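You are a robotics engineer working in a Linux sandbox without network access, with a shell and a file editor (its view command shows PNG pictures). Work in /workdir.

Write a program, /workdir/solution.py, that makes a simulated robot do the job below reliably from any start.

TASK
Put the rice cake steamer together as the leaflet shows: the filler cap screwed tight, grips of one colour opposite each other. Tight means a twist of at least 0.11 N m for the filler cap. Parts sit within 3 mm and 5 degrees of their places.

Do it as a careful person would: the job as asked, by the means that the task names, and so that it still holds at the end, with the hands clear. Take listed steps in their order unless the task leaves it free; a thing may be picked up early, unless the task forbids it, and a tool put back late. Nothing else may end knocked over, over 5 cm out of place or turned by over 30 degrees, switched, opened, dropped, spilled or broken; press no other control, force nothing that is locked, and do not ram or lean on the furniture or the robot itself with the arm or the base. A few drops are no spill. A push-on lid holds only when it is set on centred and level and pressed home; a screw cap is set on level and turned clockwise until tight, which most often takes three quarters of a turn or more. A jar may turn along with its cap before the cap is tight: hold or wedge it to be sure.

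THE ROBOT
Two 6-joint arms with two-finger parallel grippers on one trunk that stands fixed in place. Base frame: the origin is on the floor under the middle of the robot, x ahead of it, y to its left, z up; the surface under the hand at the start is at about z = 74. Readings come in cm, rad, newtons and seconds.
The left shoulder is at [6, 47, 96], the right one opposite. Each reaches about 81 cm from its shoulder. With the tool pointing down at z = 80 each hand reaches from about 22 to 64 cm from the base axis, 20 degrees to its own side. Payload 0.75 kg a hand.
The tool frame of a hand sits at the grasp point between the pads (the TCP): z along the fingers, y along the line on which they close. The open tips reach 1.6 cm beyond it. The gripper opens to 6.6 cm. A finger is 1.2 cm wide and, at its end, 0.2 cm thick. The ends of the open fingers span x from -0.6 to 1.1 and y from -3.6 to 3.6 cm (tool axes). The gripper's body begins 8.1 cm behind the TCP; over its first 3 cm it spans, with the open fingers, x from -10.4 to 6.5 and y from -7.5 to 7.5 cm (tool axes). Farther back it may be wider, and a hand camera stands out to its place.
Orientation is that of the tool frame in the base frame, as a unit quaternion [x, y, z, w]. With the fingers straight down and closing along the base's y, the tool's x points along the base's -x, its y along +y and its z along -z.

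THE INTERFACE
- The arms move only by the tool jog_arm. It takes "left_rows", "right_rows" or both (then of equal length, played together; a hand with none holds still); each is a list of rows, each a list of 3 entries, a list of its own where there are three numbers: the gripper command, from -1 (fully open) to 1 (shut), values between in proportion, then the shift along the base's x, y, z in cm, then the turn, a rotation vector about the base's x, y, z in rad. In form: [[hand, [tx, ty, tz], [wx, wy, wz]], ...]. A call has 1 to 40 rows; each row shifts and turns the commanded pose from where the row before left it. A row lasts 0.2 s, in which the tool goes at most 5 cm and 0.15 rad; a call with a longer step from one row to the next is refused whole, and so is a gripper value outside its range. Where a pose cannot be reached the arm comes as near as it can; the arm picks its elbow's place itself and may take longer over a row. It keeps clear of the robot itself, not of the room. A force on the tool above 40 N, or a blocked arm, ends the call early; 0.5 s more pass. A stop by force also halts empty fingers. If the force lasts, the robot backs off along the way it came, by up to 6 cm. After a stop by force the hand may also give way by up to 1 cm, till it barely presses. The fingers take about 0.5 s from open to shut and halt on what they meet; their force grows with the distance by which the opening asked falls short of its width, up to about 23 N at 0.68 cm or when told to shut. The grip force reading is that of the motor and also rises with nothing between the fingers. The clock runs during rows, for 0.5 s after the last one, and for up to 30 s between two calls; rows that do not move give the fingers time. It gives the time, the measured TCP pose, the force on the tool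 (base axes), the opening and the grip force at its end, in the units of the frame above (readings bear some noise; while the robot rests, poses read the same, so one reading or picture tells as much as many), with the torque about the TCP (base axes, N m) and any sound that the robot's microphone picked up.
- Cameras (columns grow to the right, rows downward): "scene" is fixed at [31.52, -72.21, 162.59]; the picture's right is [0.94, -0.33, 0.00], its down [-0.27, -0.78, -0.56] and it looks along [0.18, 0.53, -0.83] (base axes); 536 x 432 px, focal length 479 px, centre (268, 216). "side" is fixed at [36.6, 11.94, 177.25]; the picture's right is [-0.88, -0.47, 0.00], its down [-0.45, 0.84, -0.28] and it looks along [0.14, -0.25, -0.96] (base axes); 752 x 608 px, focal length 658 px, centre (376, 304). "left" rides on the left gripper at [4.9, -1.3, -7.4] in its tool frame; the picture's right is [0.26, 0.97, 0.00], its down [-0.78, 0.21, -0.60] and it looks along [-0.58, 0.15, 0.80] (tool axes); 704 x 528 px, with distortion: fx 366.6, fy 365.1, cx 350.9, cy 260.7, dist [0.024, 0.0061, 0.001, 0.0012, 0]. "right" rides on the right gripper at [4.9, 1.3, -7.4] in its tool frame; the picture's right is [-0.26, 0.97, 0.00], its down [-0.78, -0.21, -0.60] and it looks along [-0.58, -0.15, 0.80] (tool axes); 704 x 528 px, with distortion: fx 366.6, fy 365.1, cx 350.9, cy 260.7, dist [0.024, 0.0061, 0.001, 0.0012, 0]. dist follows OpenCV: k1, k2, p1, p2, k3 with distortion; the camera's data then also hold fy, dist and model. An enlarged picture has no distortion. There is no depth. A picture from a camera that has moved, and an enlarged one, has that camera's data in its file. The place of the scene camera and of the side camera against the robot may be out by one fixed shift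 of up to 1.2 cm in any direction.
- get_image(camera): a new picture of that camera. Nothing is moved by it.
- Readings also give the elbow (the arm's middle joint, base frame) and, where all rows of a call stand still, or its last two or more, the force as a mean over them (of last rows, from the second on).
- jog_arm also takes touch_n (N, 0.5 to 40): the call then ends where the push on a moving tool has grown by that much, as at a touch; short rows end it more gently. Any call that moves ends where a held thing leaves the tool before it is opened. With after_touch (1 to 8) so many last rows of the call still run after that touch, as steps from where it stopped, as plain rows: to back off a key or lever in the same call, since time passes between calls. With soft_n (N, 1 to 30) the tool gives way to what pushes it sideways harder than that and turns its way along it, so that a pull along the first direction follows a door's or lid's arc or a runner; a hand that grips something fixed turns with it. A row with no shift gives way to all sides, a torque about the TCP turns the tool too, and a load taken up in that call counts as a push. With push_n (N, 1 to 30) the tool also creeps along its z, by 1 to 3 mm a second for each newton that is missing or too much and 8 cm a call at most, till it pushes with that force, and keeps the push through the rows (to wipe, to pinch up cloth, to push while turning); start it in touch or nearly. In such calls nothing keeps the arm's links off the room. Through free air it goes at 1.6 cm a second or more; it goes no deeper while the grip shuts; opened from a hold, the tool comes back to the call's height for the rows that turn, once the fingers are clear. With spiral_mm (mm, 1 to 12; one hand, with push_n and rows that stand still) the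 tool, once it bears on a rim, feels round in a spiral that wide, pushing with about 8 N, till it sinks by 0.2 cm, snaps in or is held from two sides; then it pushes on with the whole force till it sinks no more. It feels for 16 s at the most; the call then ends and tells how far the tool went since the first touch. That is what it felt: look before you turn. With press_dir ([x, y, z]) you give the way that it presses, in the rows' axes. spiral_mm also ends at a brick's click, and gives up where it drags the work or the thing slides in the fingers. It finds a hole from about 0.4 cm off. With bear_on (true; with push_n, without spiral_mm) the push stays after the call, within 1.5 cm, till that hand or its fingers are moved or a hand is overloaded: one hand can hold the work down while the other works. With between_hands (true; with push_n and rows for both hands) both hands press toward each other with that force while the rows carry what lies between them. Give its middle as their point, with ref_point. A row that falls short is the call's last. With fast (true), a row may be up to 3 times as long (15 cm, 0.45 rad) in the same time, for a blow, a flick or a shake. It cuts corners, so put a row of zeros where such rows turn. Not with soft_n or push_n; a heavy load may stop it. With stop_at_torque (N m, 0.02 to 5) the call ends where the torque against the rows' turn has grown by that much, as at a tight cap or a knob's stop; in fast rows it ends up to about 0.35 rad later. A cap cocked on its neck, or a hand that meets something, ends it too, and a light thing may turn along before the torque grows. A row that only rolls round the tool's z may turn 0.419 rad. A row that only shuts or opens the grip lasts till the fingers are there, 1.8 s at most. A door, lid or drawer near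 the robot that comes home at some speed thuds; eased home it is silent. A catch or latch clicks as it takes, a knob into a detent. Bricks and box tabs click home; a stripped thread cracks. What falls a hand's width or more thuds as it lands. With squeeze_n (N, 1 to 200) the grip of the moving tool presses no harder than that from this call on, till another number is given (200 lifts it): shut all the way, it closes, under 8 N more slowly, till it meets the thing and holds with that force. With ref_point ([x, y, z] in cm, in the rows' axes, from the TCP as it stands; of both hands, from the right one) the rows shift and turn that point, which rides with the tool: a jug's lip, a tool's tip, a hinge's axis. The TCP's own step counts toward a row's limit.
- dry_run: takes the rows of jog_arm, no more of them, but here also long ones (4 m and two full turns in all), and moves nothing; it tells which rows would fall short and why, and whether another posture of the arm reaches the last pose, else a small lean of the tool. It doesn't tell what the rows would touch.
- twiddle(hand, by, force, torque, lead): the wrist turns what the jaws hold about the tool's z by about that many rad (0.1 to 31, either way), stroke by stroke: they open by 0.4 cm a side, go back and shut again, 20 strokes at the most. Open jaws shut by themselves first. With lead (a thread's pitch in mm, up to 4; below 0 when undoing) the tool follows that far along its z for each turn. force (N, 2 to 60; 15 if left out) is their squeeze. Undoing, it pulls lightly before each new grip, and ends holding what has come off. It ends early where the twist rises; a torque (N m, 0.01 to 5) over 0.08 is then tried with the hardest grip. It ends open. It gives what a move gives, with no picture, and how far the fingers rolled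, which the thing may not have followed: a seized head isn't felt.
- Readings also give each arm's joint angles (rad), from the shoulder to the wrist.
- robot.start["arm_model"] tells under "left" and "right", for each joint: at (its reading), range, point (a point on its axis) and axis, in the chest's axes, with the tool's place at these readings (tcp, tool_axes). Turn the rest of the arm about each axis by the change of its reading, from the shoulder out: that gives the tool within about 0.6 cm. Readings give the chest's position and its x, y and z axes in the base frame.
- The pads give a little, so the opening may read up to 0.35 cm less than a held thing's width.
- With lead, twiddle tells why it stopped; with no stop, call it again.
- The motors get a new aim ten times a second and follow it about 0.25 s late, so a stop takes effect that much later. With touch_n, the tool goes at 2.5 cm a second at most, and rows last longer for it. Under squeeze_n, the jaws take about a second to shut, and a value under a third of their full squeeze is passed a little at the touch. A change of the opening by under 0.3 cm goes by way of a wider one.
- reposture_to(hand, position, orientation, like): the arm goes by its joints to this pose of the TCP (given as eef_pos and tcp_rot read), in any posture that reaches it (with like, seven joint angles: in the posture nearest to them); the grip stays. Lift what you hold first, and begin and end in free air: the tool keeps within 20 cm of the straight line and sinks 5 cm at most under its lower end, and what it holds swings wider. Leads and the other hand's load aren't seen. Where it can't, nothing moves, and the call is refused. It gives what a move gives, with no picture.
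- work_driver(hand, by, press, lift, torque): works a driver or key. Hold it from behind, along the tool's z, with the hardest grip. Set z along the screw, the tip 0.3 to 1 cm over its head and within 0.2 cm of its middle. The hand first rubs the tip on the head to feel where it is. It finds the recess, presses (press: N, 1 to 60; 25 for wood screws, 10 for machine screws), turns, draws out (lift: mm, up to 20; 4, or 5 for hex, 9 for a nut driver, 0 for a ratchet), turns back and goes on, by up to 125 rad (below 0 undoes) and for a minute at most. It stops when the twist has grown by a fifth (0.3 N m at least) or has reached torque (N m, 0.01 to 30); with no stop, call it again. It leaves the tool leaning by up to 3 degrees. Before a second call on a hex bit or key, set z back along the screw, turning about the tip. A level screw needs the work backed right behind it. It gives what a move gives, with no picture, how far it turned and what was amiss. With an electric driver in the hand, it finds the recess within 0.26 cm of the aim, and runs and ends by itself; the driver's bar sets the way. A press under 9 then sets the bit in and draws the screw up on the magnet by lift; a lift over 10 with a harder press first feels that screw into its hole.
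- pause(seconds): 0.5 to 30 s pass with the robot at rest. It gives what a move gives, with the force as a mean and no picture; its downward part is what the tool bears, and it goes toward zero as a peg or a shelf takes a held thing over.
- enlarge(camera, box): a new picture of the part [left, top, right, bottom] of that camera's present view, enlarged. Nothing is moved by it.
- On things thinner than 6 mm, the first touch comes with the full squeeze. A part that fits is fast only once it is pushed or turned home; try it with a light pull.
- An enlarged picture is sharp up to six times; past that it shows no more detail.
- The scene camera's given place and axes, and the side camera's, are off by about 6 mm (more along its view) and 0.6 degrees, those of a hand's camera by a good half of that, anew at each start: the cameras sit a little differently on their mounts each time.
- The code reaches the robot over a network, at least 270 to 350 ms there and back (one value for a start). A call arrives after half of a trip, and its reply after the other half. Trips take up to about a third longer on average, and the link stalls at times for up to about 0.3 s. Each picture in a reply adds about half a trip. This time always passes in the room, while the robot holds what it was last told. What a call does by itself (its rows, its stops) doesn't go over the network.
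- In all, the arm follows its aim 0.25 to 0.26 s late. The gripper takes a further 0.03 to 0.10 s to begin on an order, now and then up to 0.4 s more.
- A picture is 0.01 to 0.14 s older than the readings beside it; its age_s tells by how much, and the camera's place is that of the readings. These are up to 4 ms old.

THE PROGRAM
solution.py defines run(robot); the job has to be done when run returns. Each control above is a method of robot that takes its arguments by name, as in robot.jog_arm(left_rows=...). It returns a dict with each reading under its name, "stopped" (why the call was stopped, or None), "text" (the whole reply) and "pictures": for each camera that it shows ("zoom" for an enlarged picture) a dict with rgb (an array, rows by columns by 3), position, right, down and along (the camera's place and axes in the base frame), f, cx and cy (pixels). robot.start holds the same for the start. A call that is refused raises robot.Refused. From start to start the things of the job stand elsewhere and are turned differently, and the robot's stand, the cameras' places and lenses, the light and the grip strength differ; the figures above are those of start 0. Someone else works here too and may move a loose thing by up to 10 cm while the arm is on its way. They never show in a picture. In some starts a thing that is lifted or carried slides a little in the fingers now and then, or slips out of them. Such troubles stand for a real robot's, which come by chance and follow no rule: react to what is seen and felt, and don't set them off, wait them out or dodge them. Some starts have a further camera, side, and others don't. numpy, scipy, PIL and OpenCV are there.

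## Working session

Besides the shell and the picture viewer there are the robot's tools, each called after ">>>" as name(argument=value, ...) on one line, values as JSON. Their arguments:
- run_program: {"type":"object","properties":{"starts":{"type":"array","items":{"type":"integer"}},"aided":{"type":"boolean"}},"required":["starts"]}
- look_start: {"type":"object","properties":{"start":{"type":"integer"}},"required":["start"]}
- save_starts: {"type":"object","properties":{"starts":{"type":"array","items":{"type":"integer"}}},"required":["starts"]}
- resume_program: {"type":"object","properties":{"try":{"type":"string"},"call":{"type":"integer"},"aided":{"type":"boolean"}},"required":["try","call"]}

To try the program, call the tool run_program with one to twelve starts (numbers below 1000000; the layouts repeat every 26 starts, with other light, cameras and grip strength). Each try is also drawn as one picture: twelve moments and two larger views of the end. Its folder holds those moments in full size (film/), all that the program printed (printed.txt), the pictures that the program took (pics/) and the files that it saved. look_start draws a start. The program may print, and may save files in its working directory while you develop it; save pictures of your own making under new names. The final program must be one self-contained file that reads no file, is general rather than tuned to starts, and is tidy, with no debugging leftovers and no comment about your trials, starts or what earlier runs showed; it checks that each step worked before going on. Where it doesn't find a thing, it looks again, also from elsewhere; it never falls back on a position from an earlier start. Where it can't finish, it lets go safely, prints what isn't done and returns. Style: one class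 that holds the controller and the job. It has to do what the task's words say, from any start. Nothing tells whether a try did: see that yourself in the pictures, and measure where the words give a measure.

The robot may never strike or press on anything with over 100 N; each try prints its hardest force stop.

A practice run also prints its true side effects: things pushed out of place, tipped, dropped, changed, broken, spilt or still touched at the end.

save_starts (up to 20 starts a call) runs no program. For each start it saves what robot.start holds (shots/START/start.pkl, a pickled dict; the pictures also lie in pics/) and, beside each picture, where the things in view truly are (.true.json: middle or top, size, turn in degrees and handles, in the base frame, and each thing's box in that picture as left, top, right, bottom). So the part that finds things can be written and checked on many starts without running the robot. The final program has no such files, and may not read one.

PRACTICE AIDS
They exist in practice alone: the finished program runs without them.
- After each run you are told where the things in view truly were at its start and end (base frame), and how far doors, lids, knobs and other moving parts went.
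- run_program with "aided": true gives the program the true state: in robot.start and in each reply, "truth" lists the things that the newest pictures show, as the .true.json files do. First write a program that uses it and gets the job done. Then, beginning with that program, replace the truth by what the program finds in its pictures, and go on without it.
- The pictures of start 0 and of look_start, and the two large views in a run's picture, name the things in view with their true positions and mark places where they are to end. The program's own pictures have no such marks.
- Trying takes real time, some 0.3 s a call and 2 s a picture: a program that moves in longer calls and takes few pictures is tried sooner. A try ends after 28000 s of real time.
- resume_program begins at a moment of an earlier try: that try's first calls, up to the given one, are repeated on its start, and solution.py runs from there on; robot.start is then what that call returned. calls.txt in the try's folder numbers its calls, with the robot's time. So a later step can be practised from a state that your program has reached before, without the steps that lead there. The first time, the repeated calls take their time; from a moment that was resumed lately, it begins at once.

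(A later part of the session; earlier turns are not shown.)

>>> run_program(starts=[524,525,526,529,530,531,532,533,534,535,536,537], aided=false)

```text
start 524: the program ran to its end; ended at 1972 s after 903 calls; force stops 0; side effects: none; picture: runs/022_start524/film.png
truly, at the start (base frame, cm): steamer pot middle [63.2, 7.7, 78.2], turned 149.0 degrees; splash guard middle [69.4, -19.8, 75.3], turned 2.0 degrees; steamer lid middle [65.3, 46.0, 76.9], turned -21.0 degrees; rubber seal middle [47.1, 42.1, 74.6], turned -126.0 degrees; bamboo tube middle [42.3, -18.1, 81.2], turned -89.0 degrees; woven grip middle [54.1, 28.9, 76.7], turned -98.0 degrees; rubber seal middle [45.5, 29.7, 74.6], turned 47.0 degrees; bamboo tube middle [42.4, -24.1, 81.2], turned -89.0 degrees; woven grip middle [40.0, 18.4, 76.7], turned 87.0 degrees; rubber seal middle [42.1, -0.6, 74.6], turned -86.0 degrees; bamboo tube middle [42.4, -30.1, 81.2], turned -89.0 degrees; woven grip middle [68.3, 27.3, 76.7], turned -10.0 degrees; rubber seal middle [41.9, -8.6, 74.6], turned -22.0 degrees; bamboo tube middle [42.5, -36.1, 81.2], turned -89.0 degrees; woven grip middle [48.6, 51.1, 76.7], turned 12.0 degrees; filler cap middle [52.6, -21.2, 74.9], turned -128.0 degrees
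truly, at the end (base frame, cm): steamer pot middle [58.0, -39.5, 78.2], turned 145.0 degrees; splash guard middle [58.0, -39.4, 79.9], turned -27.0 degrees; steamer lid middle [58.0, -39.5, 84.4], turned -144.0 degrees; rubber seal middle [52.4, -38.5, 83.5], turned 144.0 degrees; bamboo tube middle [52.3, -38.5, 90.1], turned -117.0 degrees; woven grip middle [63.8, -40.4, 86.8], turned -180.0 degrees; rubber seal middle [57.1, -45.1, 83.5], turned 26.0 degrees; bamboo tube middle [57.1, -45.2, 90.1], turned -118.0 degrees; woven grip middle [59.0, -33.8, 86.8], turned -15.0 degrees; rubber seal middle [63.8, -40.4, 83.5], turned -129.0 degrees; bamboo tube middle [59.0, -33.7, 90.1], turned -102.0 degrees; woven grip middle [52.3, -38.5, 86.8], turned -87.0 degrees; rubber seal middle [59.0, -33.8, 83.5], turned -20.0 degrees; bamboo tube middle [63.7, -40.4, 90.1], turned -97.0 degrees; woven grip middle [57.1, -45.2, 86.8], turned -110.0 degrees; filler cap middle [58.0, -39.5, 84.5], turned -22.0 degrees
The steamer is put together.

start 525: the program ran to its end; ended at 1417 s after 659 calls; force stops 0; side effects: none; picture: runs/022_start525/film.png
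truly, at the start (base frame, cm): steamer pot middle [57.6, -8.6, 78.2], turned -92.0 degrees; splash guard middle [59.1, -47.6, 75.3], turned -50.0 degrees; steamer lid middle [60.7, 16.0, 76.9], turned -169.0 degrees; rubber seal middle [41.3, -9.8, 74.6], turned 167.0 degrees; bamboo tube middle [41.4, -30.3, 81.2], turned -94.0 degrees; woven grip middle [40.8, 4.5, 76.7], turned -58.0 degrees; rubber seal middle [33.3, 6.5, 74.6], turned -142.0 degrees; bamboo tube middle [41.0, -36.3, 81.2], turned -94.0 degrees; woven grip middle [41.2, 23.7, 76.7], turned 108.0 degrees; rubber seal middle [33.7, -15.2, 74.6], turned -172.0 degrees; bamboo tube middle [40.5, -42.3, 81.2], turned -94.0 degrees; woven grip middle [51.5, 34.0, 76.7], turned -44.0 degrees; rubber seal middle [65.4, -30.5, 74.6], turned -65.0 degrees; bamboo tube middle [40.1, -48.2, 81.2], turned -94.0 degrees; woven grip middle [49.1, 41.2, 76.7], turned 52.0 degrees; filler cap middle [33.8, -21.9, 74.9], turned 143.0 degrees
truly, at the end (base frame, cm): steamer pot middle [55.0, -40.0, 78.2], turned -88.0 degrees; splash guard middle [54.9, -40.1, 79.9], turned -31.0 degrees; steamer lid middle [55.0, -40.1, 84.4], turned 82.0 degrees; rubber seal middle [51.5, -35.5, 83.5], turned 159.0 degrees; bamboo tube middle [51.5, -35.6, 90.1], turned -105.0 degrees; woven grip middle [59.7, -36.5, 86.8], turned -162.0 degrees; rubber seal middle [50.4, -43.6, 83.5], turned -177.0 degrees; bamboo tube middle [59.7, -36.6, 90.1], turned -125.0 degrees; woven grip middle [41.2, 23.7, 76.7], turned 108.0 degrees; rubber seal middle [59.6, -36.7, 83.5], turned 146.0 degrees; bamboo tube middle [58.5, -44.7, 90.1], turned -89.0 degrees; woven grip middle [51.5, 34.0, 76.7], turned -44.0 degrees; rubber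 seal middle [58.5, -44.8, 83.5], turned -103.0 degrees; bamboo tube middle [50.4, -43.6, 90.1], turned -90.0 degrees; woven grip middle [49.1, 41.2, 76.7], turned 52.0 degrees; filler cap middle [55.0, -40.1, 84.5], turned -121.0 degrees
Setback: the lid has left the fingers
Setback: the grip does not sit in its place
Cannot go on: the grip is nowhere to be seen
Not done: grip, grip, grip, grip

start 526: the program ran to its end; ended at 1800 s after 862 calls; force stops 1, the hardest at 40 N; side effects: none; picture: runs/022_start526/film.png
truly, at the start (base frame, cm): steamer pot middle [57.9, -1.8, 78.2], turned 102.0 degrees; splash guard middle [58.2, -30.2, 75.3], turned 138.0 degrees; steamer lid middle [61.5, 23.1, 76.9], turned 4.0 degrees; rubber seal middle [41.9, 45.4, 74.6], turned -169.0 degrees; bamboo tube middle [36.4, -24.4, 81.2], turned -82.0 degrees; woven grip middle [39.6, 20.2, 76.7], turned 43.0 degrees; rubber seal middle [41.0, 2.1, 74.6], turned -155.0 degrees; bamboo tube middle [37.3, -30.4, 81.2], turned -82.0 degrees; woven grip middle [59.8, 40.3, 76.7], turned -103.0 degrees; rubber seal middle [39.2, -11.9, 74.6], turned 89.0 degrees; bamboo tube middle [38.1, -36.3, 81.2], turned -82.0 degrees; woven grip middle [46.7, 17.6, 76.7], turned -56.0 degrees; rubber seal middle [41.3, -5.5, 74.6], turned -100.0 degrees; bamboo tube middle [39.0, -42.3, 81.2], turned -82.0 degrees; woven grip middle [49.7, 46.2, 76.7], turned -163.0 degrees; filler cap middle [34.3, -4.9, 74.9], turned 6.0 degrees
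truly, at the end (base frame, cm): steamer pot middle [54.4, -38.5, 78.2], turned 101.0 degrees; splash guard middle [54.4, -38.4, 79.9], turned 156.0 degrees; steamer lid middle [54.4, -38.5, 84.4], turned -54.0 degrees; rubber seal middle [48.7, -37.6, 83.5], turned 77.0 degrees; bamboo tube middle [48.6, -37.6, 90.1], turned -102.0 degrees; woven grip middle [60.1, -39.6, 86.8], turned 27.0 degrees; rubber seal middle [53.5, -44.3, 83.5], turned -147.0 degrees; bamboo tube middle [53.5, -44.3, 90.1], turned -117.0 degrees; woven grip middle [55.3, -32.8, 86.8], turned 92.0 degrees; rubber seal middle [60.2, -39.4, 83.5], turned 48.0 degrees; bamboo tube middle [55.3, -32.8, 90.1], turned -114.0 degrees; woven grip middle [48.5, -37.6, 86.8], turned -124.0 degrees; rubber seal middle [55.3, -32.7, 83.5], turned -100.0 degrees; bamboo tube middle [60.1, -39.5, 90.1], turned -98.0 degrees; woven grip middle [53.4, -44.3, 86.8], turned 70.0 degrees; filler cap middle [54.4, -38.5, 84.5], turned 93.0 degrees
Setback: the guard has left the fingers
Setback: the right arm was stopped: stopped in row 9 (right hand): the force on the tool passed its limit at 40 N (the readings are from after the stop); the commanded pose is now the measured one
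Setback: the grip is not where it was
The steamer is put together.

start 529: the program ran to its end; ended at 1795 s after 843 calls; force stops 0; side effects: none; picture: runs/022_start529/film.png
truly, at the start (base frame, cm): steamer pot middle [60.5, -3.5, 78.2], turned 78.0 degrees; splash guard middle [60.2, -31.5, 75.3], turned 77.0 degrees; steamer lid middle [61.2, 27.4, 76.9], turned -91.0 degrees; rubber seal middle [36.9, 11.9, 74.6], turned 171.0 degrees; bamboo tube middle [43.3, -27.3, 81.2], turned -97.0 degrees; woven grip middle [46.3, 33.8, 76.7], turned -91.0 degrees; rubber seal middle [34.5, 18.8, 74.6], turned -1.0 degrees; bamboo tube middle [42.6, -33.3, 81.2], turned -97.0 degrees; woven grip middle [43.8, 16.9, 76.7], turned 29.0 degrees; rubber seal middle [37.2, -7.2, 74.6], turned -94.0 degrees; bamboo tube middle [41.9, -39.2, 81.2], turned -97.0 degrees; woven grip middle [44.3, 49.1, 76.7], turned 46.0 degrees; rubber seal middle [44.7, 0.7, 74.6], turned -23.0 degrees; bamboo tube middle [41.2, -45.2, 81.2], turned -97.0 degrees; woven grip middle [56.8, 41.9, 76.7], turned -155.0 degrees; filler cap middle [43.2, -14.3, 74.9], turned -24.0 degrees
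truly, at the end (base frame, cm): steamer pot middle [60.4, -46.7, 78.2], turned 71.0 degrees; splash guard middle [60.5, -46.7, 79.9], turned 88.0 degrees; steamer lid middle [60.5, -46.8, 84.4], turned 157.0 degrees; rubber seal middle [58.4, -41.4, 83.5], turned 99.0 degrees; bamboo tube middle [55.0, -49.0, 90.1], turned -131.0 degrees; woven grip middle [65.9, -44.7, 86.8], turned 170.0 degrees; rubber seal middle [55.1, -48.9, 83.5], turned -64.0 degrees; bamboo tube middle [58.3, -41.4, 90.1], turned -105.0 degrees; woven grip middle [62.7, -52.2, 86.8], turned -7.0 degrees; rubber seal middle [65.8, -44.7, 83.5], turned -141.0 degrees; bamboo tube middle [62.7, -52.2, 90.1], turned -114.0 degrees; woven grip middle [55.0, -49.1, 86.8], turned -65.0 degrees; rubber seal middle [62.7, -52.2, 83.5], turned -114.0 degrees; bamboo tube middle [65.8, -44.7, 90.1], turned -103.0 degrees; woven grip middle [58.2, -41.3, 86.8], turned 52.0 degrees; filler cap middle [60.5, -46.8, 84.5], turned 60.0 degrees
The steamer is put together.

start 530: the program ran to its end; ended at 1520 s after 721 calls; force stops 0; side effects: none; picture: runs/022_start530/film.png
truly, at the start (base frame, cm): steamer pot middle [56.7, -14.4, 78.2], turned -87.0 degrees; splash guard middle [58.8, -40.1, 75.3], turned 174.0 degrees; steamer lid middle [56.4, 8.2, 76.9], turned -91.0 degrees; rubber seal middle [42.4, -7.2, 74.6], turned -35.0 degrees; bamboo tube middle [41.9, -35.2, 81.2], turned -107.0 degrees; woven grip middle [36.4, 18.2, 76.7], turned -36.0 degrees; rubber seal middle [42.1, -25.1, 74.6], turned -115.0 degrees; bamboo tube middle [40.2, -40.9, 81.2], turned -107.0 degrees; woven grip middle [46.9, 25.7, 76.7], turned 26.0 degrees; rubber seal middle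 [42.0, -18.1, 74.6], turned -77.0 degrees; bamboo tube middle [38.4, -46.6, 81.2], turned -107.0 degrees; woven grip middle [48.7, 32.1, 76.7], turned -90.0 degrees; rubber seal middle [34.8, -20.6, 74.6], turned -103.0 degrees; bamboo tube middle [36.7, -52.4, 81.2], turned -107.0 degrees; woven grip middle [38.9, 6.3, 76.7], turned 20.0 degrees; filler cap middle [33.9, -1.8, 74.9], turned -74.0 degrees
truly, at the end (base frame, cm): steamer pot middle [56.9, -44.2, 78.2], turned -88.0 degrees; splash guard middle [56.9, -44.2, 79.9], turned -161.0 degrees; steamer lid middle [56.9, -44.1, 84.4], turned -153.0 degrees; rubber seal middle [51.4, -42.3, 83.5], turned -89.0 degrees; bamboo tube middle [58.8, -38.6, 90.1], turned -120.0 degrees; woven grip middle [62.4, -46.1, 86.8], turned -47.0 degrees; rubber seal middle [58.8, -38.6, 83.5], turned -102.0 degrees; bamboo tube middle [62.4, -46.0, 90.1], turned -155.0 degrees; woven grip middle [55.0, -49.6, 86.8], turned -44.0 degrees; rubber seal middle [55.1, -49.6, 83.5], turned -57.0 degrees; bamboo tube middle [55.1, -49.6, 90.1], turned -136.0 degrees; woven grip middle [51.4, -42.2, 86.8], turned 163.0 degrees; rubber seal middle [62.4, -46.0, 83.5], turned -142.0 degrees; bamboo tube middle [51.4, -42.2, 90.1], turned -95.0 degrees; woven grip middle [58.8, -38.6, 86.8], turned -78.0 degrees; filler cap middle [56.9, -44.1, 84.5], turned 8.0 degrees
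The steamer is put together.

start 531: the program ran to its end; ended at 1765 s after 856 calls; force stops 0; side effects: none; picture: runs/022_start531/film.png
truly, at the start (base frame, cm): steamer pot middle [63.3, -8.3, 78.2], turned 75.0 degrees; splash guard middle [69.4, -41.5, 75.3], turned -62.0 degrees; steamer lid middle [67.0, 18.9, 76.9], turned -130.0 degrees; rubber seal middle [46.7, 4.1, 74.6], turned -170.0 degrees; bamboo tube middle [49.2, -34.6, 81.2], turned -87.0 degrees; woven grip middle [46.8, 28.9, 76.7], turned 73.0 degrees; rubber seal middle [60.3, -25.5, 74.6], turned 4.0 degrees; bamboo tube middle [49.5, -40.6, 81.2], turned -87.0 degrees; woven grip middle [45.9, 14.3, 76.7], turned 56.0 degrees; rubber seal middle [44.6, -4.4, 74.6], turned 78.0 degrees; bamboo tube middle [49.8, -46.6, 81.2], turned -87.0 degrees; woven grip middle [46.2, 22.2, 76.7], turned 10.0 degrees; rubber seal middle [47.0, -19.1, 74.6], turned 39.0 degrees; bamboo tube middle [50.1, -52.6, 81.2], turned -87.0 degrees; woven grip middle [52.8, 38.7, 76.7], turned -70.0 degrees; filler cap middle [49.3, -27.3, 74.9], turned -96.0 degrees
truly, at the end (base frame, cm): steamer pot middle [49.5, -67.0, 78.2], turned 71.0 degrees; splash guard middle [49.5, -67.0, 79.9], turned -44.0 degrees; steamer lid middle [49.6, -67.1, 84.4], turned 103.0 degrees; rubber seal middle [44.6, -64.0, 83.5], turned 115.0 degrees; bamboo tube middle [44.6, -64.0, 90.1], turned -126.0 degrees; woven grip middle [44.5, -64.0, 86.8], turned -29.0 degrees; rubber seal middle [54.5, -70.1, 83.5], turned -54.0 degrees; bamboo tube middle [46.4, -72.0, 90.1], turned -140.0 degrees; woven grip middle [52.7, -62.0, 86.8], turned -36.0 degrees; rubber seal middle [46.5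, -72.0, 83.5], turned -61.0 degrees; bamboo tube middle [52.7, -62.1, 90.1], turned -144.0 degrees; woven grip middle [54.6, -70.2, 86.8], turned -64.0 degrees; rubber seal middle [52.7, -62.2, 83.5], turned 48.0 degrees; bamboo tube middle [54.5, -70.2, 90.1], turned -120.0 degrees; woven grip middle [46.3, -72.0, 86.8], turned 164.0 degrees; filler cap middle [49.6, -67.1, 84.5], turned 66.0 degrees
The steamer is put together.

start 532: the program ran to its end; ended at 1722 s after 784 calls; force stops 0; side effects: none; picture: runs/022_start532/film.png
truly, at the start (base frame, cm): steamer pot middle [63.1, -13.3, 78.2], turned -8.0 degrees; splash guard middle [64.6, -57.2, 75.3], turned -160.0 degrees; steamer lid middle [65.1, 12.1, 76.9], turned -3.0 degrees; rubber seal middle [47.6, 17.1, 74.6], turned -28.0 degrees; bamboo tube middle [44.7, -38.9, 81.2], turned -94.0 degrees; woven grip middle [47.4, 4.1, 76.7], turned -169.0 degrees; rubber seal middle [63.0, -30.6, 74.6], turned -112.0 degrees; bamboo tube middle [44.3, -44.9, 81.2], turned -94.0 degrees; woven grip middle [38.7, 13.7, 76.7], turned 137.0 degrees; rubber seal middle [43.9, -32.3, 74.6], turned 103.0 degrees; bamboo tube middle [43.9, -50.9, 81.2], turned -94.0 degrees; woven grip middle [52.3, 25.8, 76.7], turned -179.0 degrees; rubber seal middle [50.8, -32.1, 74.6], turned 3.0 degrees; bamboo tube middle [43.4, -56.9, 81.2], turned -94.0 degrees; woven grip middle [47.5, -15.3, 76.7], turned 87.0 degrees; filler cap middle [72.6, -32.4, 74.9], turned 173.0 degrees
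truly, at the end (base frame, cm): steamer pot middle [59.7, -53.2, 78.2], turned -4.0 degrees; splash guard middle [59.7, -53.2, 79.9], turned -140.0 degrees; steamer lid middle [59.7, -53.2, 84.4], turned -102.0 degrees; rubber seal middle [54.9, -56.4, 83.5], turned -62.0 degrees; bamboo tube middle [54.8, -56.4, 90.1], turned -119.0 degrees; woven grip middle [64.6, -50.1, 86.8], turned 101.0 degrees; rubber seal middle [62.9, -58.1, 83.5], turned -155.0 degrees; bamboo tube middle [56.6, -48.4, 90.1], turned -122.0 degrees; woven grip middle [56.6, -48.3, 86.8], turned 51.0 degrees; rubber seal middle [64.6, -50.1, 83.5], turned 148.0 degrees; bamboo tube middle [64.6, -50.1, 90.1], turned -92.0 degrees; woven grip middle [54.8, -56.4, 86.8], turned 114.0 degrees; rubber seal middle [56.6, -48.4, 83.5], turned -44.0 degrees; bamboo tube middle [62.9, -58.1, 90.1], turned -90.0 degrees; woven grip middle [62.9, -58.0, 86.8], turned 74.0 degrees; filler cap middle [59.7, -53.2, 84.5], turned -47.0 degrees
The steamer is put together.

start 533: the program ran to its end; ended at 1798 s after 852 calls; force stops 0; side effects: none; picture: runs/022_start533/film.png
truly, at the start (base frame, cm): steamer pot middle [61.5, 5.0, 78.2], turned -90.0 degrees; splash guard middle [66.6, -25.2, 75.3], turned -167.0 degrees; steamer lid middle [64.0, 30.2, 76.9], turned 161.0 degrees; rubber seal middle [47.3, -6.6, 74.6], turned -102.0 degrees; bamboo tube middle [41.8, -18.8, 81.2], turned -66.0 degrees; woven grip middle [42.2, 27.9, 76.7], turned 72.0 degrees; rubber seal middle [43.7, 19.2, 74.6], turned -1.0 degrees; bamboo tube middle [44.2, -24.3, 81.2], turned -66.0 degrees; woven grip middle [43.9, 11.4, 76.7], turned -158.0 degrees; rubber seal middle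 [62.5, -9.2, 74.6], turned 85.0 degrees; bamboo tube middle [46.7, -29.7, 81.2], turned -66.0 degrees; woven grip middle [66.0, 46.8, 76.7], turned -27.0 degrees; rubber seal middle [40.3, -8.4, 74.6], turned -118.0 degrees; bamboo tube middle [49.2, -35.2, 81.2], turned -66.0 degrees; woven grip middle [42.9, 52.4, 76.7], turned 177.0 degrees; filler cap middle [39.4, 3.9, 74.9], turned 155.0 degrees
truly, at the end (base frame, cm): steamer pot middle [54.7, -48.2, 78.2], turned -94.0 degrees; splash guard middle [54.7, -48.2, 79.9], turned -150.0 degrees; steamer lid middle [54.8, -48.2, 84.4], turned 40.0 degrees; rubber seal middle [60.6, -48.8, 83.5], turned -136.0 degrees; bamboo tube middle [49.0, -47.7, 90.1], turned -106.0 degrees; woven grip middle [60.5, -48.8, 86.8], turned -17.0 degrees; rubber seal middle [49.0, -47.7, 83.5], turned -76.0 degrees; bamboo tube middle [54.3, -54.0, 90.1], turned -126.0 degrees; woven grip middle [55.2, -42.4, 86.8], turned 130.0 degrees; rubber seal middle [54.3, -54.0, 83.5], turned 102.0 degrees; bamboo tube middle [55.3, -42.5, 90.1], turned -82.0 degrees; woven grip middle [48.9, -47.7, 86.8], turned -136.0 degrees; rubber seal middle [55.3, -42.5, 83.5], turned -111.0 degrees; bamboo tube middle [60.5, -48.8, 90.1], turned -115.0 degrees; woven grip middle [54.3, -54.0, 86.8], turned 63.0 degrees; filler cap middle [54.8, -48.2, 84.5], turned -131.0 degrees
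The steamer is put together.

start 534: the program ran to its end; ended at 1921 s after 891 calls; force stops 0; side effects: none; picture: runs/022_start534/film.png
truly, at the start (base frame, cm): steamer pot middle [64.8, -23.6, 78.2], turned 67.0 degrees; splash guard middle [76.0, -51.6, 75.3], turned 166.0 degrees; steamer lid middle [62.7, 5.5, 76.9], turned -86.0 degrees; rubber seal middle [40.9, 22.6, 74.6], turned 37.0 degrees; bamboo tube middle [46.0, -37.5, 81.2], turned -90.0 degrees; woven grip middle [42.8, 1.2, 76.7], turned 107.0 degrees; rubber seal middle [47.6, -20.3, 74.6], turned -23.0 degrees; bamboo tube middle [46.0, -43.5, 81.2], turned -90.0 degrees; woven grip middle [44.7, 14.0, 76.7], turned -82.0 degrees; rubber seal middle [39.1, -42.0, 74.6], turned 72.0 degrees; bamboo tube middle [46.0, -49.5, 81.2], turned -90.0 degrees; woven grip middle [42.2, 28.8, 76.7], turned 85.0 degrees; rubber seal middle [42.1, -28.1, 74.6], turned 96.0 degrees; bamboo tube middle [46.0, -55.5, 81.2], turned -90.0 degrees; woven grip middle [54.1, 29.7, 76.7], turned 86.0 degrees; filler cap middle [45.6, -8.1, 74.9], turned 152.0 degrees
truly, at the end (base frame, cm): steamer pot middle [63.2, -51.4, 78.2], turned 66.0 degrees; splash guard middle [63.1, -51.4, 79.9], turned -175.0 degrees; steamer lid middle [63.1, -51.4, 84.4], turned 166.0 degrees; rubber seal middle [58.2, -54.4, 83.5], turned -67.0 degrees; bamboo tube middle [58.2, -54.4, 90.1], turned -112.0 degrees; woven grip middle [66.1, -56.3, 86.8], turned 70.0 degrees; rubber seal middle [60.2, -46.5, 83.5], turned -101.0 degrees; bamboo tube middle [60.2, -46.5, 90.1], turned -119.0 degrees; woven grip middle [68.1, -48.4, 86.8], turned -165.0 degrees; rubber seal middle [68.1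, -48.4, 83.5], turned 41.0 degrees; bamboo tube middle [68.1, -48.4, 90.1], turned -78.0 degrees; woven grip middle [60.3, -46.5, 86.8], turned 1.0 degrees; rubber seal middle [66.1, -56.4, 83.5], turned 41.0 degrees; bamboo tube middle [66.1, -56.4, 90.1], turned -83.0 degrees; woven grip middle [58.2, -54.4, 86.8], turned -11.0 degrees; filler cap middle [63.1, -51.4, 84.5], turned -100.0 degrees
Setback: the guard has left the fingers
Setback: the guard has left the fingers
The steamer is put together.

start 535: the program ran to its end; ended at 1619 s after 783 calls; force stops 0; side effects: none; picture: runs/022_start535/film.png
truly, at the start (base frame, cm): steamer pot middle [59.8, 3.1, 78.2], turned -87.0 degrees; splash guard middle [67.4, -40.7, 75.3], turned -1.0 degrees; steamer lid middle [67.2, 34.1, 76.9], turned -1.0 degrees; rubber seal middle [37.9, 0.9, 74.6], turned -116.0 degrees; bamboo tube middle [39.2, -22.9, 81.2], turned -98.0 degrees; woven grip middle [45.9, 37.5, 76.7], turned -130.0 degrees; rubber seal middle [37.4, 9.1, 74.6], turned -2.0 degrees; bamboo tube middle [38.3, -28.9, 81.2], turned -98.0 degrees; woven grip middle [50.9, 25.7, 76.7], turned 48.0 degrees; rubber seal middle [50.3, -24.9, 74.6], turned 166.0 degrees; bamboo tube middle [37.4, -34.8, 81.2], turned -98.0 degrees; woven grip middle [51.7, 47.5, 76.7], turned -139.0 degrees; rubber seal middle [46.3, -12.2, 74.6], turned -119.0 degrees; bamboo tube middle [36.5, -40.7, 81.2], turned -98.0 degrees; woven grip middle [42.3, 30.3, 76.7], turned 1.0 degrees; filler cap middle [39.1, -6.4, 74.9], turned -26.0 degrees
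truly, at the end (base frame, cm): steamer pot middle [56.5, -38.5, 78.2], turned -85.0 degrees; splash guard middle [56.5, -38.4, 79.9], turned 25.0 degrees; steamer lid middle [56.6, -38.5, 84.4], turned -59.0 degrees; rubber seal middle [55.2, -44.0, 83.5], turned -110.0 degrees; bamboo tube middle [51.0, -37.1, 90.1], turned -123.0 degrees; woven grip middle [62.1, -39.9, 86.8], turned -166.0 degrees; rubber seal middle [51.0, -37.1, 83.5], turned -52.0 degrees; bamboo tube middle [55.2, -44.1, 90.1], turned -125.0 degrees; woven grip middle [55.2, -44.2, 86.8], turned -52.0 degrees; rubber seal middle [62.2, -39.8, 83.5], turned 143.0 degrees; bamboo tube middle [62.2, -39.8, 90.1], turned -136.0 degrees; woven grip middle [50.9, -37.1, 86.8], turned 103.0 degrees; rubber seal middle [57.9, -32.8, 83.5], turned -109.0 degrees; bamboo tube middle [58.0, -32.8, 90.1], turned -96.0 degrees; woven grip middle [58.0, -32.8, 86.8], turned -101.0 degrees; filler cap middle [56.6, -38.5, 84.5], turned 71.0 degrees
The steamer is put together.

start 536: the program ran to its end; ended at 1983 s after 971 calls; force stops 0; side effects: none; picture: runs/022_start536/film.png
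truly, at the start (base frame, cm): steamer pot middle [65.0, 17.5, 78.2], turned -89.0 degrees; splash guard middle [65.2, -6.6, 75.3], turned 159.0 degrees; steamer lid middle [69.0, 44.6, 76.9], turned -82.0 degrees; rubber seal middle [47.7, 27.9, 74.6], turned 157.0 degrees; bamboo tube middle [44.7, -7.1, 81.2], turned -92.0 degrees; woven grip middle [49.7, 37.5, 76.7], turned 108.0 degrees; rubber seal middle [44.5, 19.3, 74.6], turned -19.0 degrees; bamboo tube middle [44.4, -13.1, 81.2], turned -92.0 degrees; woven grip middle [45.7, 60.5, 76.7], turned -139.0 degrees; rubber seal middle [42.1, 35.9, 74.6], turned 125.0 degrees; bamboo tube middle [44.2, -19.1, 81.2], turned -92.0 degrees; woven grip middle [50.9, 17.4, 76.7], turned -157.0 degrees; rubber seal middle [43.9, 4.3, 74.6], turned -70.0 degrees; bamboo tube middle [44.0, -25.1, 81.2], turned -92.0 degrees; woven grip middle [48.6, 49.8, 76.7], turned -8.0 degrees; filler cap middle [55.3, -27.5, 74.9], turned 168.0 degrees
truly, at the end (base frame, cm): steamer pot middle [55.4, -36.8, 78.2], turned -92.0 degrees; splash guard middle [55.5, -36.9, 79.9], turned 117.0 degrees; steamer lid middle [55.5, -36.7, 84.4], turned -131.0 degrees; rubber seal middle [56.0, -42.5, 83.5], turned -7.0 degrees; bamboo tube middle [49.7, -37.2, 90.1], turned -126.0 degrees; woven grip middle [49.7, -37.2, 86.8], turned 25.0 degrees; rubber seal middle [55.1, -31.0, 83.5], turned -51.0 degrees; bamboo tube middle [56.0, -42.5, 90.1], turned -127.0 degrees; woven grip middle [55.9, -42.4, 86.8], turned 155.0 degrees; rubber seal middle [49.7, -37.2, 83.5], turned 53.0 degrees; bamboo tube middle [55.1, -30.9, 90.1], turned -112.0 degrees; woven grip middle [61.2, -36.2, 86.8], turned 128.0 degrees; rubber seal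 middle [61.3, -36.3, 83.5], turned -129.0 degrees; bamboo tube middle [61.3, -36.3, 90.1], turned -112.0 degrees; woven grip middle [55.0, -31.0, 86.8], turned -150.0 degrees; filler cap middle [55.5, -36.7, 84.5], turned -65.0 degrees
Setback: the lid has left the fingers
The steamer is put together.

start 537: the program ran to its end; ended at 1874 s after 857 calls; force stops 0; side effects: none; picture: runs/022_start537/film.png
truly, at the start (base frame, cm): steamer pot middle [62.3, 5.7, 78.2], turned 6.0 degrees; splash guard middle [68.6, -38.8, 75.3], turned 105.0 degrees; steamer lid middle [63.7, 40.4, 76.9], turned -3.0 degrees; rubber seal middle [35.3, 14.2, 74.6], turned 161.0 degrees; bamboo tube middle [37.7, -15.6, 81.2], turned -89.0 degrees; woven grip middle [46.2, 57.7, 76.7], turned 65.0 degrees; rubber seal middle [43.2, 3.2, 74.6], turned -74.0 degrees; bamboo tube middle [37.9, -21.6, 81.2], turned -89.0 degrees; woven grip middle [52.5, 22.1, 76.7], turned -94.0 degrees; rubber seal middle [35.4, 29.7, 74.6], turned 26.0 degrees; bamboo tube middle [38.0, -27.6, 81.2], turned -89.0 degrees; woven grip middle [48.9, 42.0, 76.7], turned 150.0 degrees; rubber seal middle [39.6, -7.9, 74.6], turned 160.0 degrees; bamboo tube middle [38.1, -33.6, 81.2], turned -89.0 degrees; woven grip middle [70.5, 23.6, 76.7], turned -127.0 degrees; filler cap middle [41.3, 22.3, 74.9], turned -81.0 degrees
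truly, at the end (base frame, cm): steamer pot middle [54.2, -39.8, 78.2], turned 5.0 degrees; splash guard middle [54.2, -39.7, 79.9], turned 144.0 degrees; steamer lid middle [54.3, -39.8, 84.4], turned -97.0 degrees; rubber seal middle [50.7, -35.3, 83.5], turned 94.0 degrees; bamboo tube middle [49.6, -43.4, 90.1], turned -131.0 degrees; woven grip middle [49.6, -43.4, 86.8], turned -55.0 degrees; rubber seal middle [57.8, -44.4, 83.5], turned 145.0 degrees; bamboo tube middle [50.7, -35.3, 90.1], turned -117.0 degrees; woven grip middle [57.7, -44.5, 86.8], turned -147.0 degrees; rubber seal middle [49.7, -43.4, 83.5], turned -31.0 degrees; bamboo tube middle [57.8, -44.4, 90.1], turned -116.0 degrees; woven grip middle [58.9, -36.4, 86.8], turned 3.0 degrees; rubber seal middle [58.9, -36.3, 83.5], turned 148.0 degrees; bamboo tube middle [58.9, -36.3, 90.1], turned -94.0 degrees; woven grip middle [50.7, -35.3, 86.8], turned -167.0 degrees; filler cap middle [54.3, -39.8, 84.5], turned -24.0 degrees
Setback: the seal is not where it was
The steamer is put together.
```

```bash
cd /workdir; ls; cmp solution.py final_v1.py && echo same; ls runs | tail -20; ls runs/022_start525; ls runs/022_start525/pics | tail -30; cat runs/022_start525/printed.txt
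```

```text
__pycache__
an1.py
an10.py
an11.py
an2.py
an3.py
an4.py
an5.py
an6.py
an7.py
an8.py
an9.py
base0.py
build.sh
data.py
dims.py
dims2.py
dims3.py
dims4.py
dump.py
e1.py
e2.py
e3.py
e4.py
e5.py
ev.py
final_v1.py
k1.py
kin0.py
lay.py
lay2.py
lay3.py
mk.sh
mock.py
mont.py
p1.py
p2.py
pics
plan0.py
plan1.py
r1.py
rec.py
res.py
runs
rv.py
s1.py
shots
solution.py
src
src_old3
src_old5
src_old6
src_old7
src_old8
st.py
start0
t1.py
t2.py
t3.py
t4.py
t5.py
t6.py
t7.py
t8.py
tmp
tr.py
v1.py
v10.py
v11.py
v12.py
v13.py
v14.py
v15.py
v16.py
v17.py
v18.py
v19.py
v2.py
v20.py
v3.py
v4.py
v5.py
v6.py
v7.py
v8.py
v9.py
vis0.py
vt.py
same
021_start300
021_start301
021_start302
021_start303
021_start304
021_start305
021_start306
021_start307
022_start524
022_start525
022_start526
022_start529
022_start530
022_start531
022_start532
022_start533
022_start534
022_start535
022_start536
022_start537
calls.txt
film
film.png
pics
printed.txt
solution.py
681_left.json
681_left.png
683_left.json
683_left.png
685_left.json
685_left.png
687_left.json
687_left.png
690_right.json
690_right.png
692_right.json
692_right.png
694_right.json
694_right.png
696_right.json
696_right.png
698_right.json
698_right.png
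701_right.json
701_right.png
703_right.json
703_right.png
705_right.json
705_right.png
707_right.json
707_right.png
709_right.json
709_right.png
711_right.json
711_right.png
Setback: the lid has left the fingers
Setback: the grip does not sit in its place
Cannot go on: the grip is nowhere to be seen
Not done: grip, grip, grip, grip
```

```bash
cd /workdir; wc -l src/*; cat src/a_head.py
```

```text
   294 src/a_head.py
   516 src/b_vision.py
   981 src/c_ctrl.py
   101 src/dev.py
  1892 total
"""Assemble the rice cake steamer with two soft arms and their hand cameras.

Lengths are in cm, angles in rad. A thing's place is the middle of its foot.
"""
from copy import copy, deepcopy
from itertools import chain, product
from types import SimpleNamespace as Record

import cv2
import numpy as np
from numpy.linalg import norm
from scipy import ndimage, optimize
from scipy.sparse.csgraph import dijkstra
from scipy.spatial import cKDTree
from scipy.spatial.transform import Rotation

TABLE, TABLE_WIDTH, LEAFLET_EDGE = 74.0, 130.0, 74.5
FIELD = (26, -82), (84, 70)  # corners of the area that is searched
UP = np.array([0.0, 0.0, 1.0])
MIDDLE = np.array([46.0, 0.0, TABLE])  # both hands reach here

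# radius, height: the outline. width: what the fingers close on. tip: how high over the
# foot the fingertips stay. pad: how far beyond the TCP the part's axis crosses the pads.
SHAPES = {
    'pot': Record(radius=9.8, height=8.5, bore=9.27),
    'guard': Record(radius=9.1, height=2.6, width=1.76, tip=0.75, pad=0.8),
    'lid': Record(radius=9.8, height=5.8, width=2.4, tip=2.25, pad=0.8),
    'cap': Record(radius=1.75, height=1.9, width=3.5, tip=0.55, pad=1.0),
    'seal': Record(radius=1.9, height=1.2, width=3.8, tip=0.2, pad=1.1),
    'tube': Record(radius=1.4, height=12.0, width=2.8, tip=9.4, pad=0.2),
    'grip': Record(radius=1.85, height=5.5, width=3.7, tip=3.3, pad=0.4),
    'nozzle': Record(radius=0.9, height=4.47),
    'neck': Record(radius=1.2, height=1.74),
}
LEDGE, GUARD_PLATE = 4.6, 0.42
SPIGOT, LID_PLATE, FLANGE_TOP, NECK_TOP = 1.0, 1.33, 2.0, 3.07
NOZZLE_CIRCLE, NOZZLE_RADIUS = 5.8, 0.9
GUARD_DOTS, DOT_RADIUS = ((2.8, 8), (5.0, 16), (7.2, 24)), 0.17
RACK_BOARD, PEG_TOP, GRIP_SEAM, GRAIN = 1.2, 79.0, 0.6, 0.05

JOINTS = [0, 1, 3, 4, 5, 6]
HEAVY_JOINTS = np.array([False, True, True, False, False, False])
WRIST_TO_TOOL = np.array([[0.0, 0.0, 1.0], [0.0, 1.0, 0.0], [-1.0, 0.0, 0.0]])
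FULL_OPENING, FINGER_END, FINGER_HEEL, LYING_PAD = 6.6, 1.6, 1.0, 1.0
# How far off an arm may be: joint zeros, its base's shift and lean, its camera's shift and turn.
ERROR_SPREAD = np.r_[0.03, 0.012, 0.012, 0.08, 0.04, 0.05, 0.7, 0.4, 0.35, 0.005, 0.007, 0.3, 0.25, 0.4, [0.005] * 3]
STRETCH = 59.6  # greatest distance from shoulder to wrist that is asked for

# kind, colour, how many
PARTS = (('cap', None, 1), ('grip', 'green', 2), ('grip', 'purple', 2), ('tube', None, 4),
         ('pot', None, 1), ('lid', None, 1), ('guard', None, 1), ('seal', None, 4))
# Tool poses to survey from: reach, height, and in degrees the bearing toward the middle, swing and tilt.
SURVEY = ((30, 113, 60, 0, -8), (30, 113, 40, 0, -8), (30, 113, 20, 0, -8), (30, 113, 8, -20, -8),
          (30, 113, -24, 0, -8), (45, 104, -12, -25, -10), (45, 104, 7, -30, -10), (48, 102, 10, 35, 0),
          (42, 108, 22, -30, 12), (48, 102, 36, 30, -12), (46, 104, 52, -20, 5))
SURVEY_SHIFT = (3, 0, 3, -8, 0)  # from one survey to the next
# Tool poses about a disc to calibrate from: how far short of it, height, swing and tilt.
CLOSE_UPS = ((12, 98, 0, 0), (10, 96, 1.0, 0), (10, 96, -1.0, 0),
             (7, 92, 0, 0.5), (8, 92, 0.5, 0.25), (8, 92, -0.5, 0.25))
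OVERLOOKS = ((12, 103, 0, 0), (14, 105, 0.6, 0.1), (14, 105, -0.6, 0.1))
# The hand's tilts against a part's axis, in degrees. A hop moves a part to another place on the table.
INSTALL_TILTS, HOP_TILTS = (0, 10, 20, 28), (0, 10, 20, 28, 36, 44, 50)
RIGHTING_TILTS = HOP_TILTS + (-10, -20, -28, -38, -44, -50)
# What it costs, a hop being about 3, to leave a part so far from the right shoulder.
COST_OF_REACH = (30, 38, 54, 62, 64, 68, 72, 100), (2.0, 0.0, 0.0, 2.0, 4.0, 5.0, 10.0, 20.0)
GUARD_REACH, WORK_REACH, HOOK_DEPTH, LONGEST_PUSH = 63.0, 57.5, 2.2, 15.0
SHOULDER_LIMIT, WRIST_LIMIT = 1.2, 2.1
TIGHT_TWIST, CAP_PUSH, CAP_START, PITCH, STROKE = 0.2, 5.0, 0.32, 0.2, 2.55
WIGGLE, SINK_PER_CIRCLE = 0.15, 0.14
PLAY_TO_TAKE, PLAY_TO_LEAVE = 1.7, 1.0  # how much wider than a part the fingers open
STILL = np.zeros(3), np.zeros(3)


# ---------------------------------------------------------------- geometry

def rot(vector):
    return cv2.Rodrigues(np.asarray(vector, float))[0]


def rotvec(matrix):
    return Rotation.from_matrix(matrix).as_rotvec()


def turn(axis, angle):
    """Rotation about the x (0), y (1) or z (2) axis."""
    c, s = np.cos(angle), np.sin(angle)
    return np.array([[[1, 0, 0], [0, c, -s], [0, s, c]],
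                     [[c, 0, s], [0, 1, 0], [-s, 0, c]],
                     [[c, -s, 0], [s, c, 0], [0, 0, 1]]][axis])


def orient(azimuth, tilt=0.0):
    """Tool axes with the fingers down, leaning out by tilt toward azimuth; the jaws close level."""
    return turn(2, azimuth) @ turn(1, np.pi / 2 - tilt) @ WRIST_TO_TOOL


def bearing(vector):
    return np.arctan2(vector[1], vector[0])


def heading(angle):
    return np.stack([np.cos(angle), np.sin(angle), np.zeros_like(angle)], -1)


def ring(radius, z, count, phase=0.0):
    return radius * heading(phase + np.arange(count) * 2 * np.pi / count) + z * UP


def apart(a, b):
    """Level distance."""
    return norm(a[..., :2] - b[..., :2], axis=-1)


def off_segment(point, a, b):
    """Level distance of a point from the segments a-b."""
    way, to = (b - a)[..., :2], (point - a)[..., :2]
    share = np.clip((way * to).sum(-1) / ((way * way).sum(-1) + 1e-9), 0, 1)
    return norm(to - share[..., None] * way, axis=-1)


def make_thing(kind, colour, p):
    return Record(kind=kind, colour=colour, p=p, axes=np.eye(3), seat=None, load=0, lost=False, tried=[])


def cheapest(plans):
    return min(filter(None, plans), key=lambda plan: plan.cost, default=None)


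def berth(thing):
    """How far a loose thing has to stay from the middle of the pot or of a disc."""
    return SHAPES['pot'].radius + SHAPES[thing.kind].radius + (3.5 if thing.kind == 'grip' else 1.5)


def hover(thing):
    """How far over their hold on a thing the fingertips are clear of it."""
    return 2.5 if thing.kind == 'lid' else SHAPES[thing.kind].height - SHAPES[thing.kind].tip + 1.2


def lean_of(thing):
    return np.arccos(np.clip(thing.axes[2, 2], -1, 1))


def fallen(thing):
    return lean_of(thing) > 0.1


def lying(thing):
    return lean_of(thing) > 1.0


def turn_over(thing):
    """Takes a thing's other end for its foot."""
    thing.p, thing.axes = thing.p + SHAPES[thing.kind].height * thing.axes[:, 2], thing.axes * [1, -1, -1]


# ---------------------------------------------------------------- the arm

def make_arm(model, chest):
    """Link lengths from the arm model; a mirrored arm's joints are given the usual signs."""
    side = np.sign(model['axis'][0][2])
    sign = np.array([side, 1, 1, side, 1, side])
    point, at = np.array(model['point']) + chest, np.array(model['at'])[JOINTS] * sign
    shoulder, elbow, wrist = point[1], point[3], point[5]
    upper = elbow - shoulder
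    return Record(
        shoulder=shoulder, lean=np.eye(3), offsets=np.zeros(6), upper=norm(upper), fore=norm(wrist - elbow),
        hand=norm(np.array(model['tcp']) + chest - wrist),
        rise=np.arctan2(upper[2], upper @ heading(at[0])) + at[1])


def set_errors(arm, errors):
    """Sets how the real arm differs from the ideal one: joint zeros, its base's pose, its camera's mount."""
    arm.errors, arm.offsets = errors, errors[:6]
    arm.shoulder, arm.lean = arm.ideal.shoulder + errors[6:9], rot([*errors[9:11], 0])
    arm.mount = arm.ideal.mount[0] + errors[11:14], rot(errors[14:]) @ arm.ideal.mount[1]


def elbow_of(arm, q):
    q = q + arm.offsets
    rise = arm.rise - q[1]
    return arm.shoulder + arm.upper * arm.lean @ (np.cos(rise) * heading(q[0]) + np.sin(rise) * UP)


def forward(arm, q):
    elbow, q = elbow_of(arm, q), q + arm.offsets
    fore = arm.lean @ turn(2, q[0]) @ turn(1, q[1] + q[2] - np.pi / 2)
    R = fore @ turn(0, q[3]) @ turn(1, q[4]) @ turn(0, q[5]) @ WRIST_TO_TOOL
    return elbow + arm.fore * fore[:, 0] + arm.hand * R[:, 2], R


def inverse(arm, p, R):
    """Joint angles with the elbow up; a wrist out of reach is drawn in."""
    w = (p - arm.hand * R[:, 2] - arm.shoulder) @ arm.lean
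    d = min(norm(w), arm.upper + arm.fore - 0.02)
    pitch = np.arctan2(w[2], np.hypot(w[0], w[1]))
    upper = pitch + np.arccos((d * d + arm.upper ** 2 - arm.fore ** 2) / (2 * d * arm.upper))
    fore = pitch - np.arccos((d * d + arm.fore ** 2 - arm.upper ** 2) / (2 * d * arm.fore))
    M = (arm.lean @ turn(2, bearing(w)) @ turn(1, -fore)).T @ R @ WRIST_TO_TOOL.T
    way = -1 if M[2, 0] > 0 else 1
    return np.array([bearing(w), arm.rise - upper, np.pi / 2 - fore - arm.rise + upper,
                     np.arctan2(way * M[1, 0], -way * M[2, 0]), way * np.arccos(np.clip(M[0, 0], -1, 1)),
                     np.arctan2(way * M[0, 1], way * M[0, 2])]) - arm.offsets


def jacobian(arm, q, offset):
    """How a point that rides with the tool shifts, and how the tool turns, with each joint."""
    p, R = forward(arm, q)
    poses = [forward(arm, q + 1e-4 * unit) for unit in np.eye(6)]
    return np.array([np.r_[at - p + (axes - R) @ offset, rotvec(axes @ R.T)] for at, axes in poses]).T / 1e-4


def strain(arm, p, R):
    """A cost that grows as the arm nears its full stretch or its limits, or its wrist gets straight."""
    stretch, q = norm(p - arm.hand * R[:, 2] - arm.shoulder), inverse(arm, p, R)
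    if stretch > STRETCH or q[1] > SHOULDER_LIMIT or not 0.2 < q[4] < WRIST_LIMIT:
        return np.inf
    return 0.25 * max(stretch - 56.5, 0) ** 2 + 3 * max(0.45 - q[4], 0)


def within_reach(arm, p, R):
    """The same TCP place, drawn in toward the shoulder if the wrist cannot get there."""
    w = p - arm.hand * R[:, 2] - arm.shoulder
    out = np.hypot(w[0], w[1]) - np.sqrt(STRETCH ** 2 - w[2] ** 2)
    return p - max(out, 0.0) * heading(bearing(w))


def droop(arm, q):
    """Per joint, how far it hangs off its aim, and the half-width of its friction band."""
    p, R = forward(arm, q)
    out = [(at - arm.shoulder) @ heading(q[0]) for at in (elbow_of(arm, q), p - arm.hand * R[:, 2], p)]
    load = 0.094 * out[0] + 0.092 * out[1] + 0.035 * out[2]
    sag = np.array([0, 0.0036 * load, 0.003, 0, 0, 0])
    band = np.array([0.0025, 0.0095 + 0.00145 * load, 0.008, 0.0025, 0.0037, 0.004])
    return sag, band


def hand_outline(opening):
    """Points on the fingers, the gripper's body and its cameras, in the tool frame."""
    points = []
    for back in np.arange(0.0, 9.8, 1.2):
        for side in (-1, 1):
            for x in (-0.55 - 0.04 * back, max(FINGER_HEEL, 0.55 + 0.24 * back)):
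                for y in (0.0, 0.25 + 0.2 * back, 0.25 + 0.4 * back):
                    points.append((x, side * (opening / 2 + y), FINGER_END - back))
    for z, wide in ((-8.1, 5.5), (-11.1, 5.5), (-15.0, 3.0), (-20.0, 3.0)):
        points += [(x, y, z) for x in (-3.0, -1.0, 1.0, 3.0) for y in np.linspace(-wide, wide, 7)]
    points += [(x, y, z) for x in np.linspace(-10.4, -4.5, 4) for y in (-2.4, 0, 2.4) for z in (-8.1, -12)]
    points += [(x, y, z) for x in (3.8, 5.2, 6.5) for y in (-2.6, -1, 1, 2.6) for z in (-7.2, -10.5)]
    return np.array(points)


def grasp_pose(kind, foot, azimuth, tilt, axis=UP):
    """The tool pose that holds a part, tilted against the part's axis."""
    shape, lean = SHAPES[kind], np.arctan2(-axis @ heading(azimuth), axis[2])
    R = orient(azimuth, tilt + lean)
    height = shape.tip + (FINGER_END - shape.pad) * np.cos(tilt) + FINGER_HEEL * abs(np.sin(tilt))
    return foot + height * axis - (LYING_PAD if abs(lean) > 1 else shape.pad) * R[:, 2], R


def gaps(points, solids):
    """Least distance of the points from each upright hollow cylinder (x, y, bore, radius, top)."""
    d = np.hypot(points[:, :1] - solids[:, 0], points[:, 1:2] - solids[:, 1])
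    beside, above = np.maximum(d - solids[:, 3], solids[:, 2] - d), points[:, 2:] - solids[:, 4]
    return np.where((beside > 0) & (above > 0), np.hypot(beside, above), np.maximum(beside, above)).min(0)


def nozzles_of(thing):
    """A lid's nozzles as upright cylinders; other things have none."""
    tops = thing.p + ring(NOZZLE_CIRCLE, SHAPES['lid'].height, 4) @ thing.axes.T
    return [(x, y, -9, NOZZLE_RADIUS, z) for x, y, z in tops if thing.kind == 'lid']


def solids_of(thing):
    x, y, z = thing.p
    shape = SHAPES[thing.kind]
    if fallen(thing):
        ends = thing.p + np.vstack([ring(shape.radius, height, 12) for height in (0, shape.height)]) @ thing.axes.T
        return [(*ends.mean(0)[:2], -9, apart(ends, ends.mean(0)).max(), ends[:, 2].max())]
    if thing.kind == 'pot':
        return [(x, y, shape.bore, shape.radius, z + shape.height)]
    if thing.kind == 'guard':
        return [(x, y, -9, shape.radius, z + GUARD_PLATE), (x, y, -9, shape.width / 2, z + shape.height)]
    if thing.kind == 'lid':
        return [(x, y, -9, shape.radius, z + LID_PLATE), (x, y, -9, shape.width / 2, z + NECK_TOP), *nozzles_of(thing)]
    return [(x, y, -9, shape.radius, z + shape.height)]


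def underside(kind):
    """Points on a carried thing that may meet something, about its foot."""
    radius = SHAPES[kind].radius
    if radius > 5:
        return np.vstack([ring(r, 0, int(4 * r)) for r in (radius, 0.7 * radius, 0.35 * radius)])
    return np.vstack([ring(radius, z, 8) for z in (0, SHAPES[kind].height / 2)])
```

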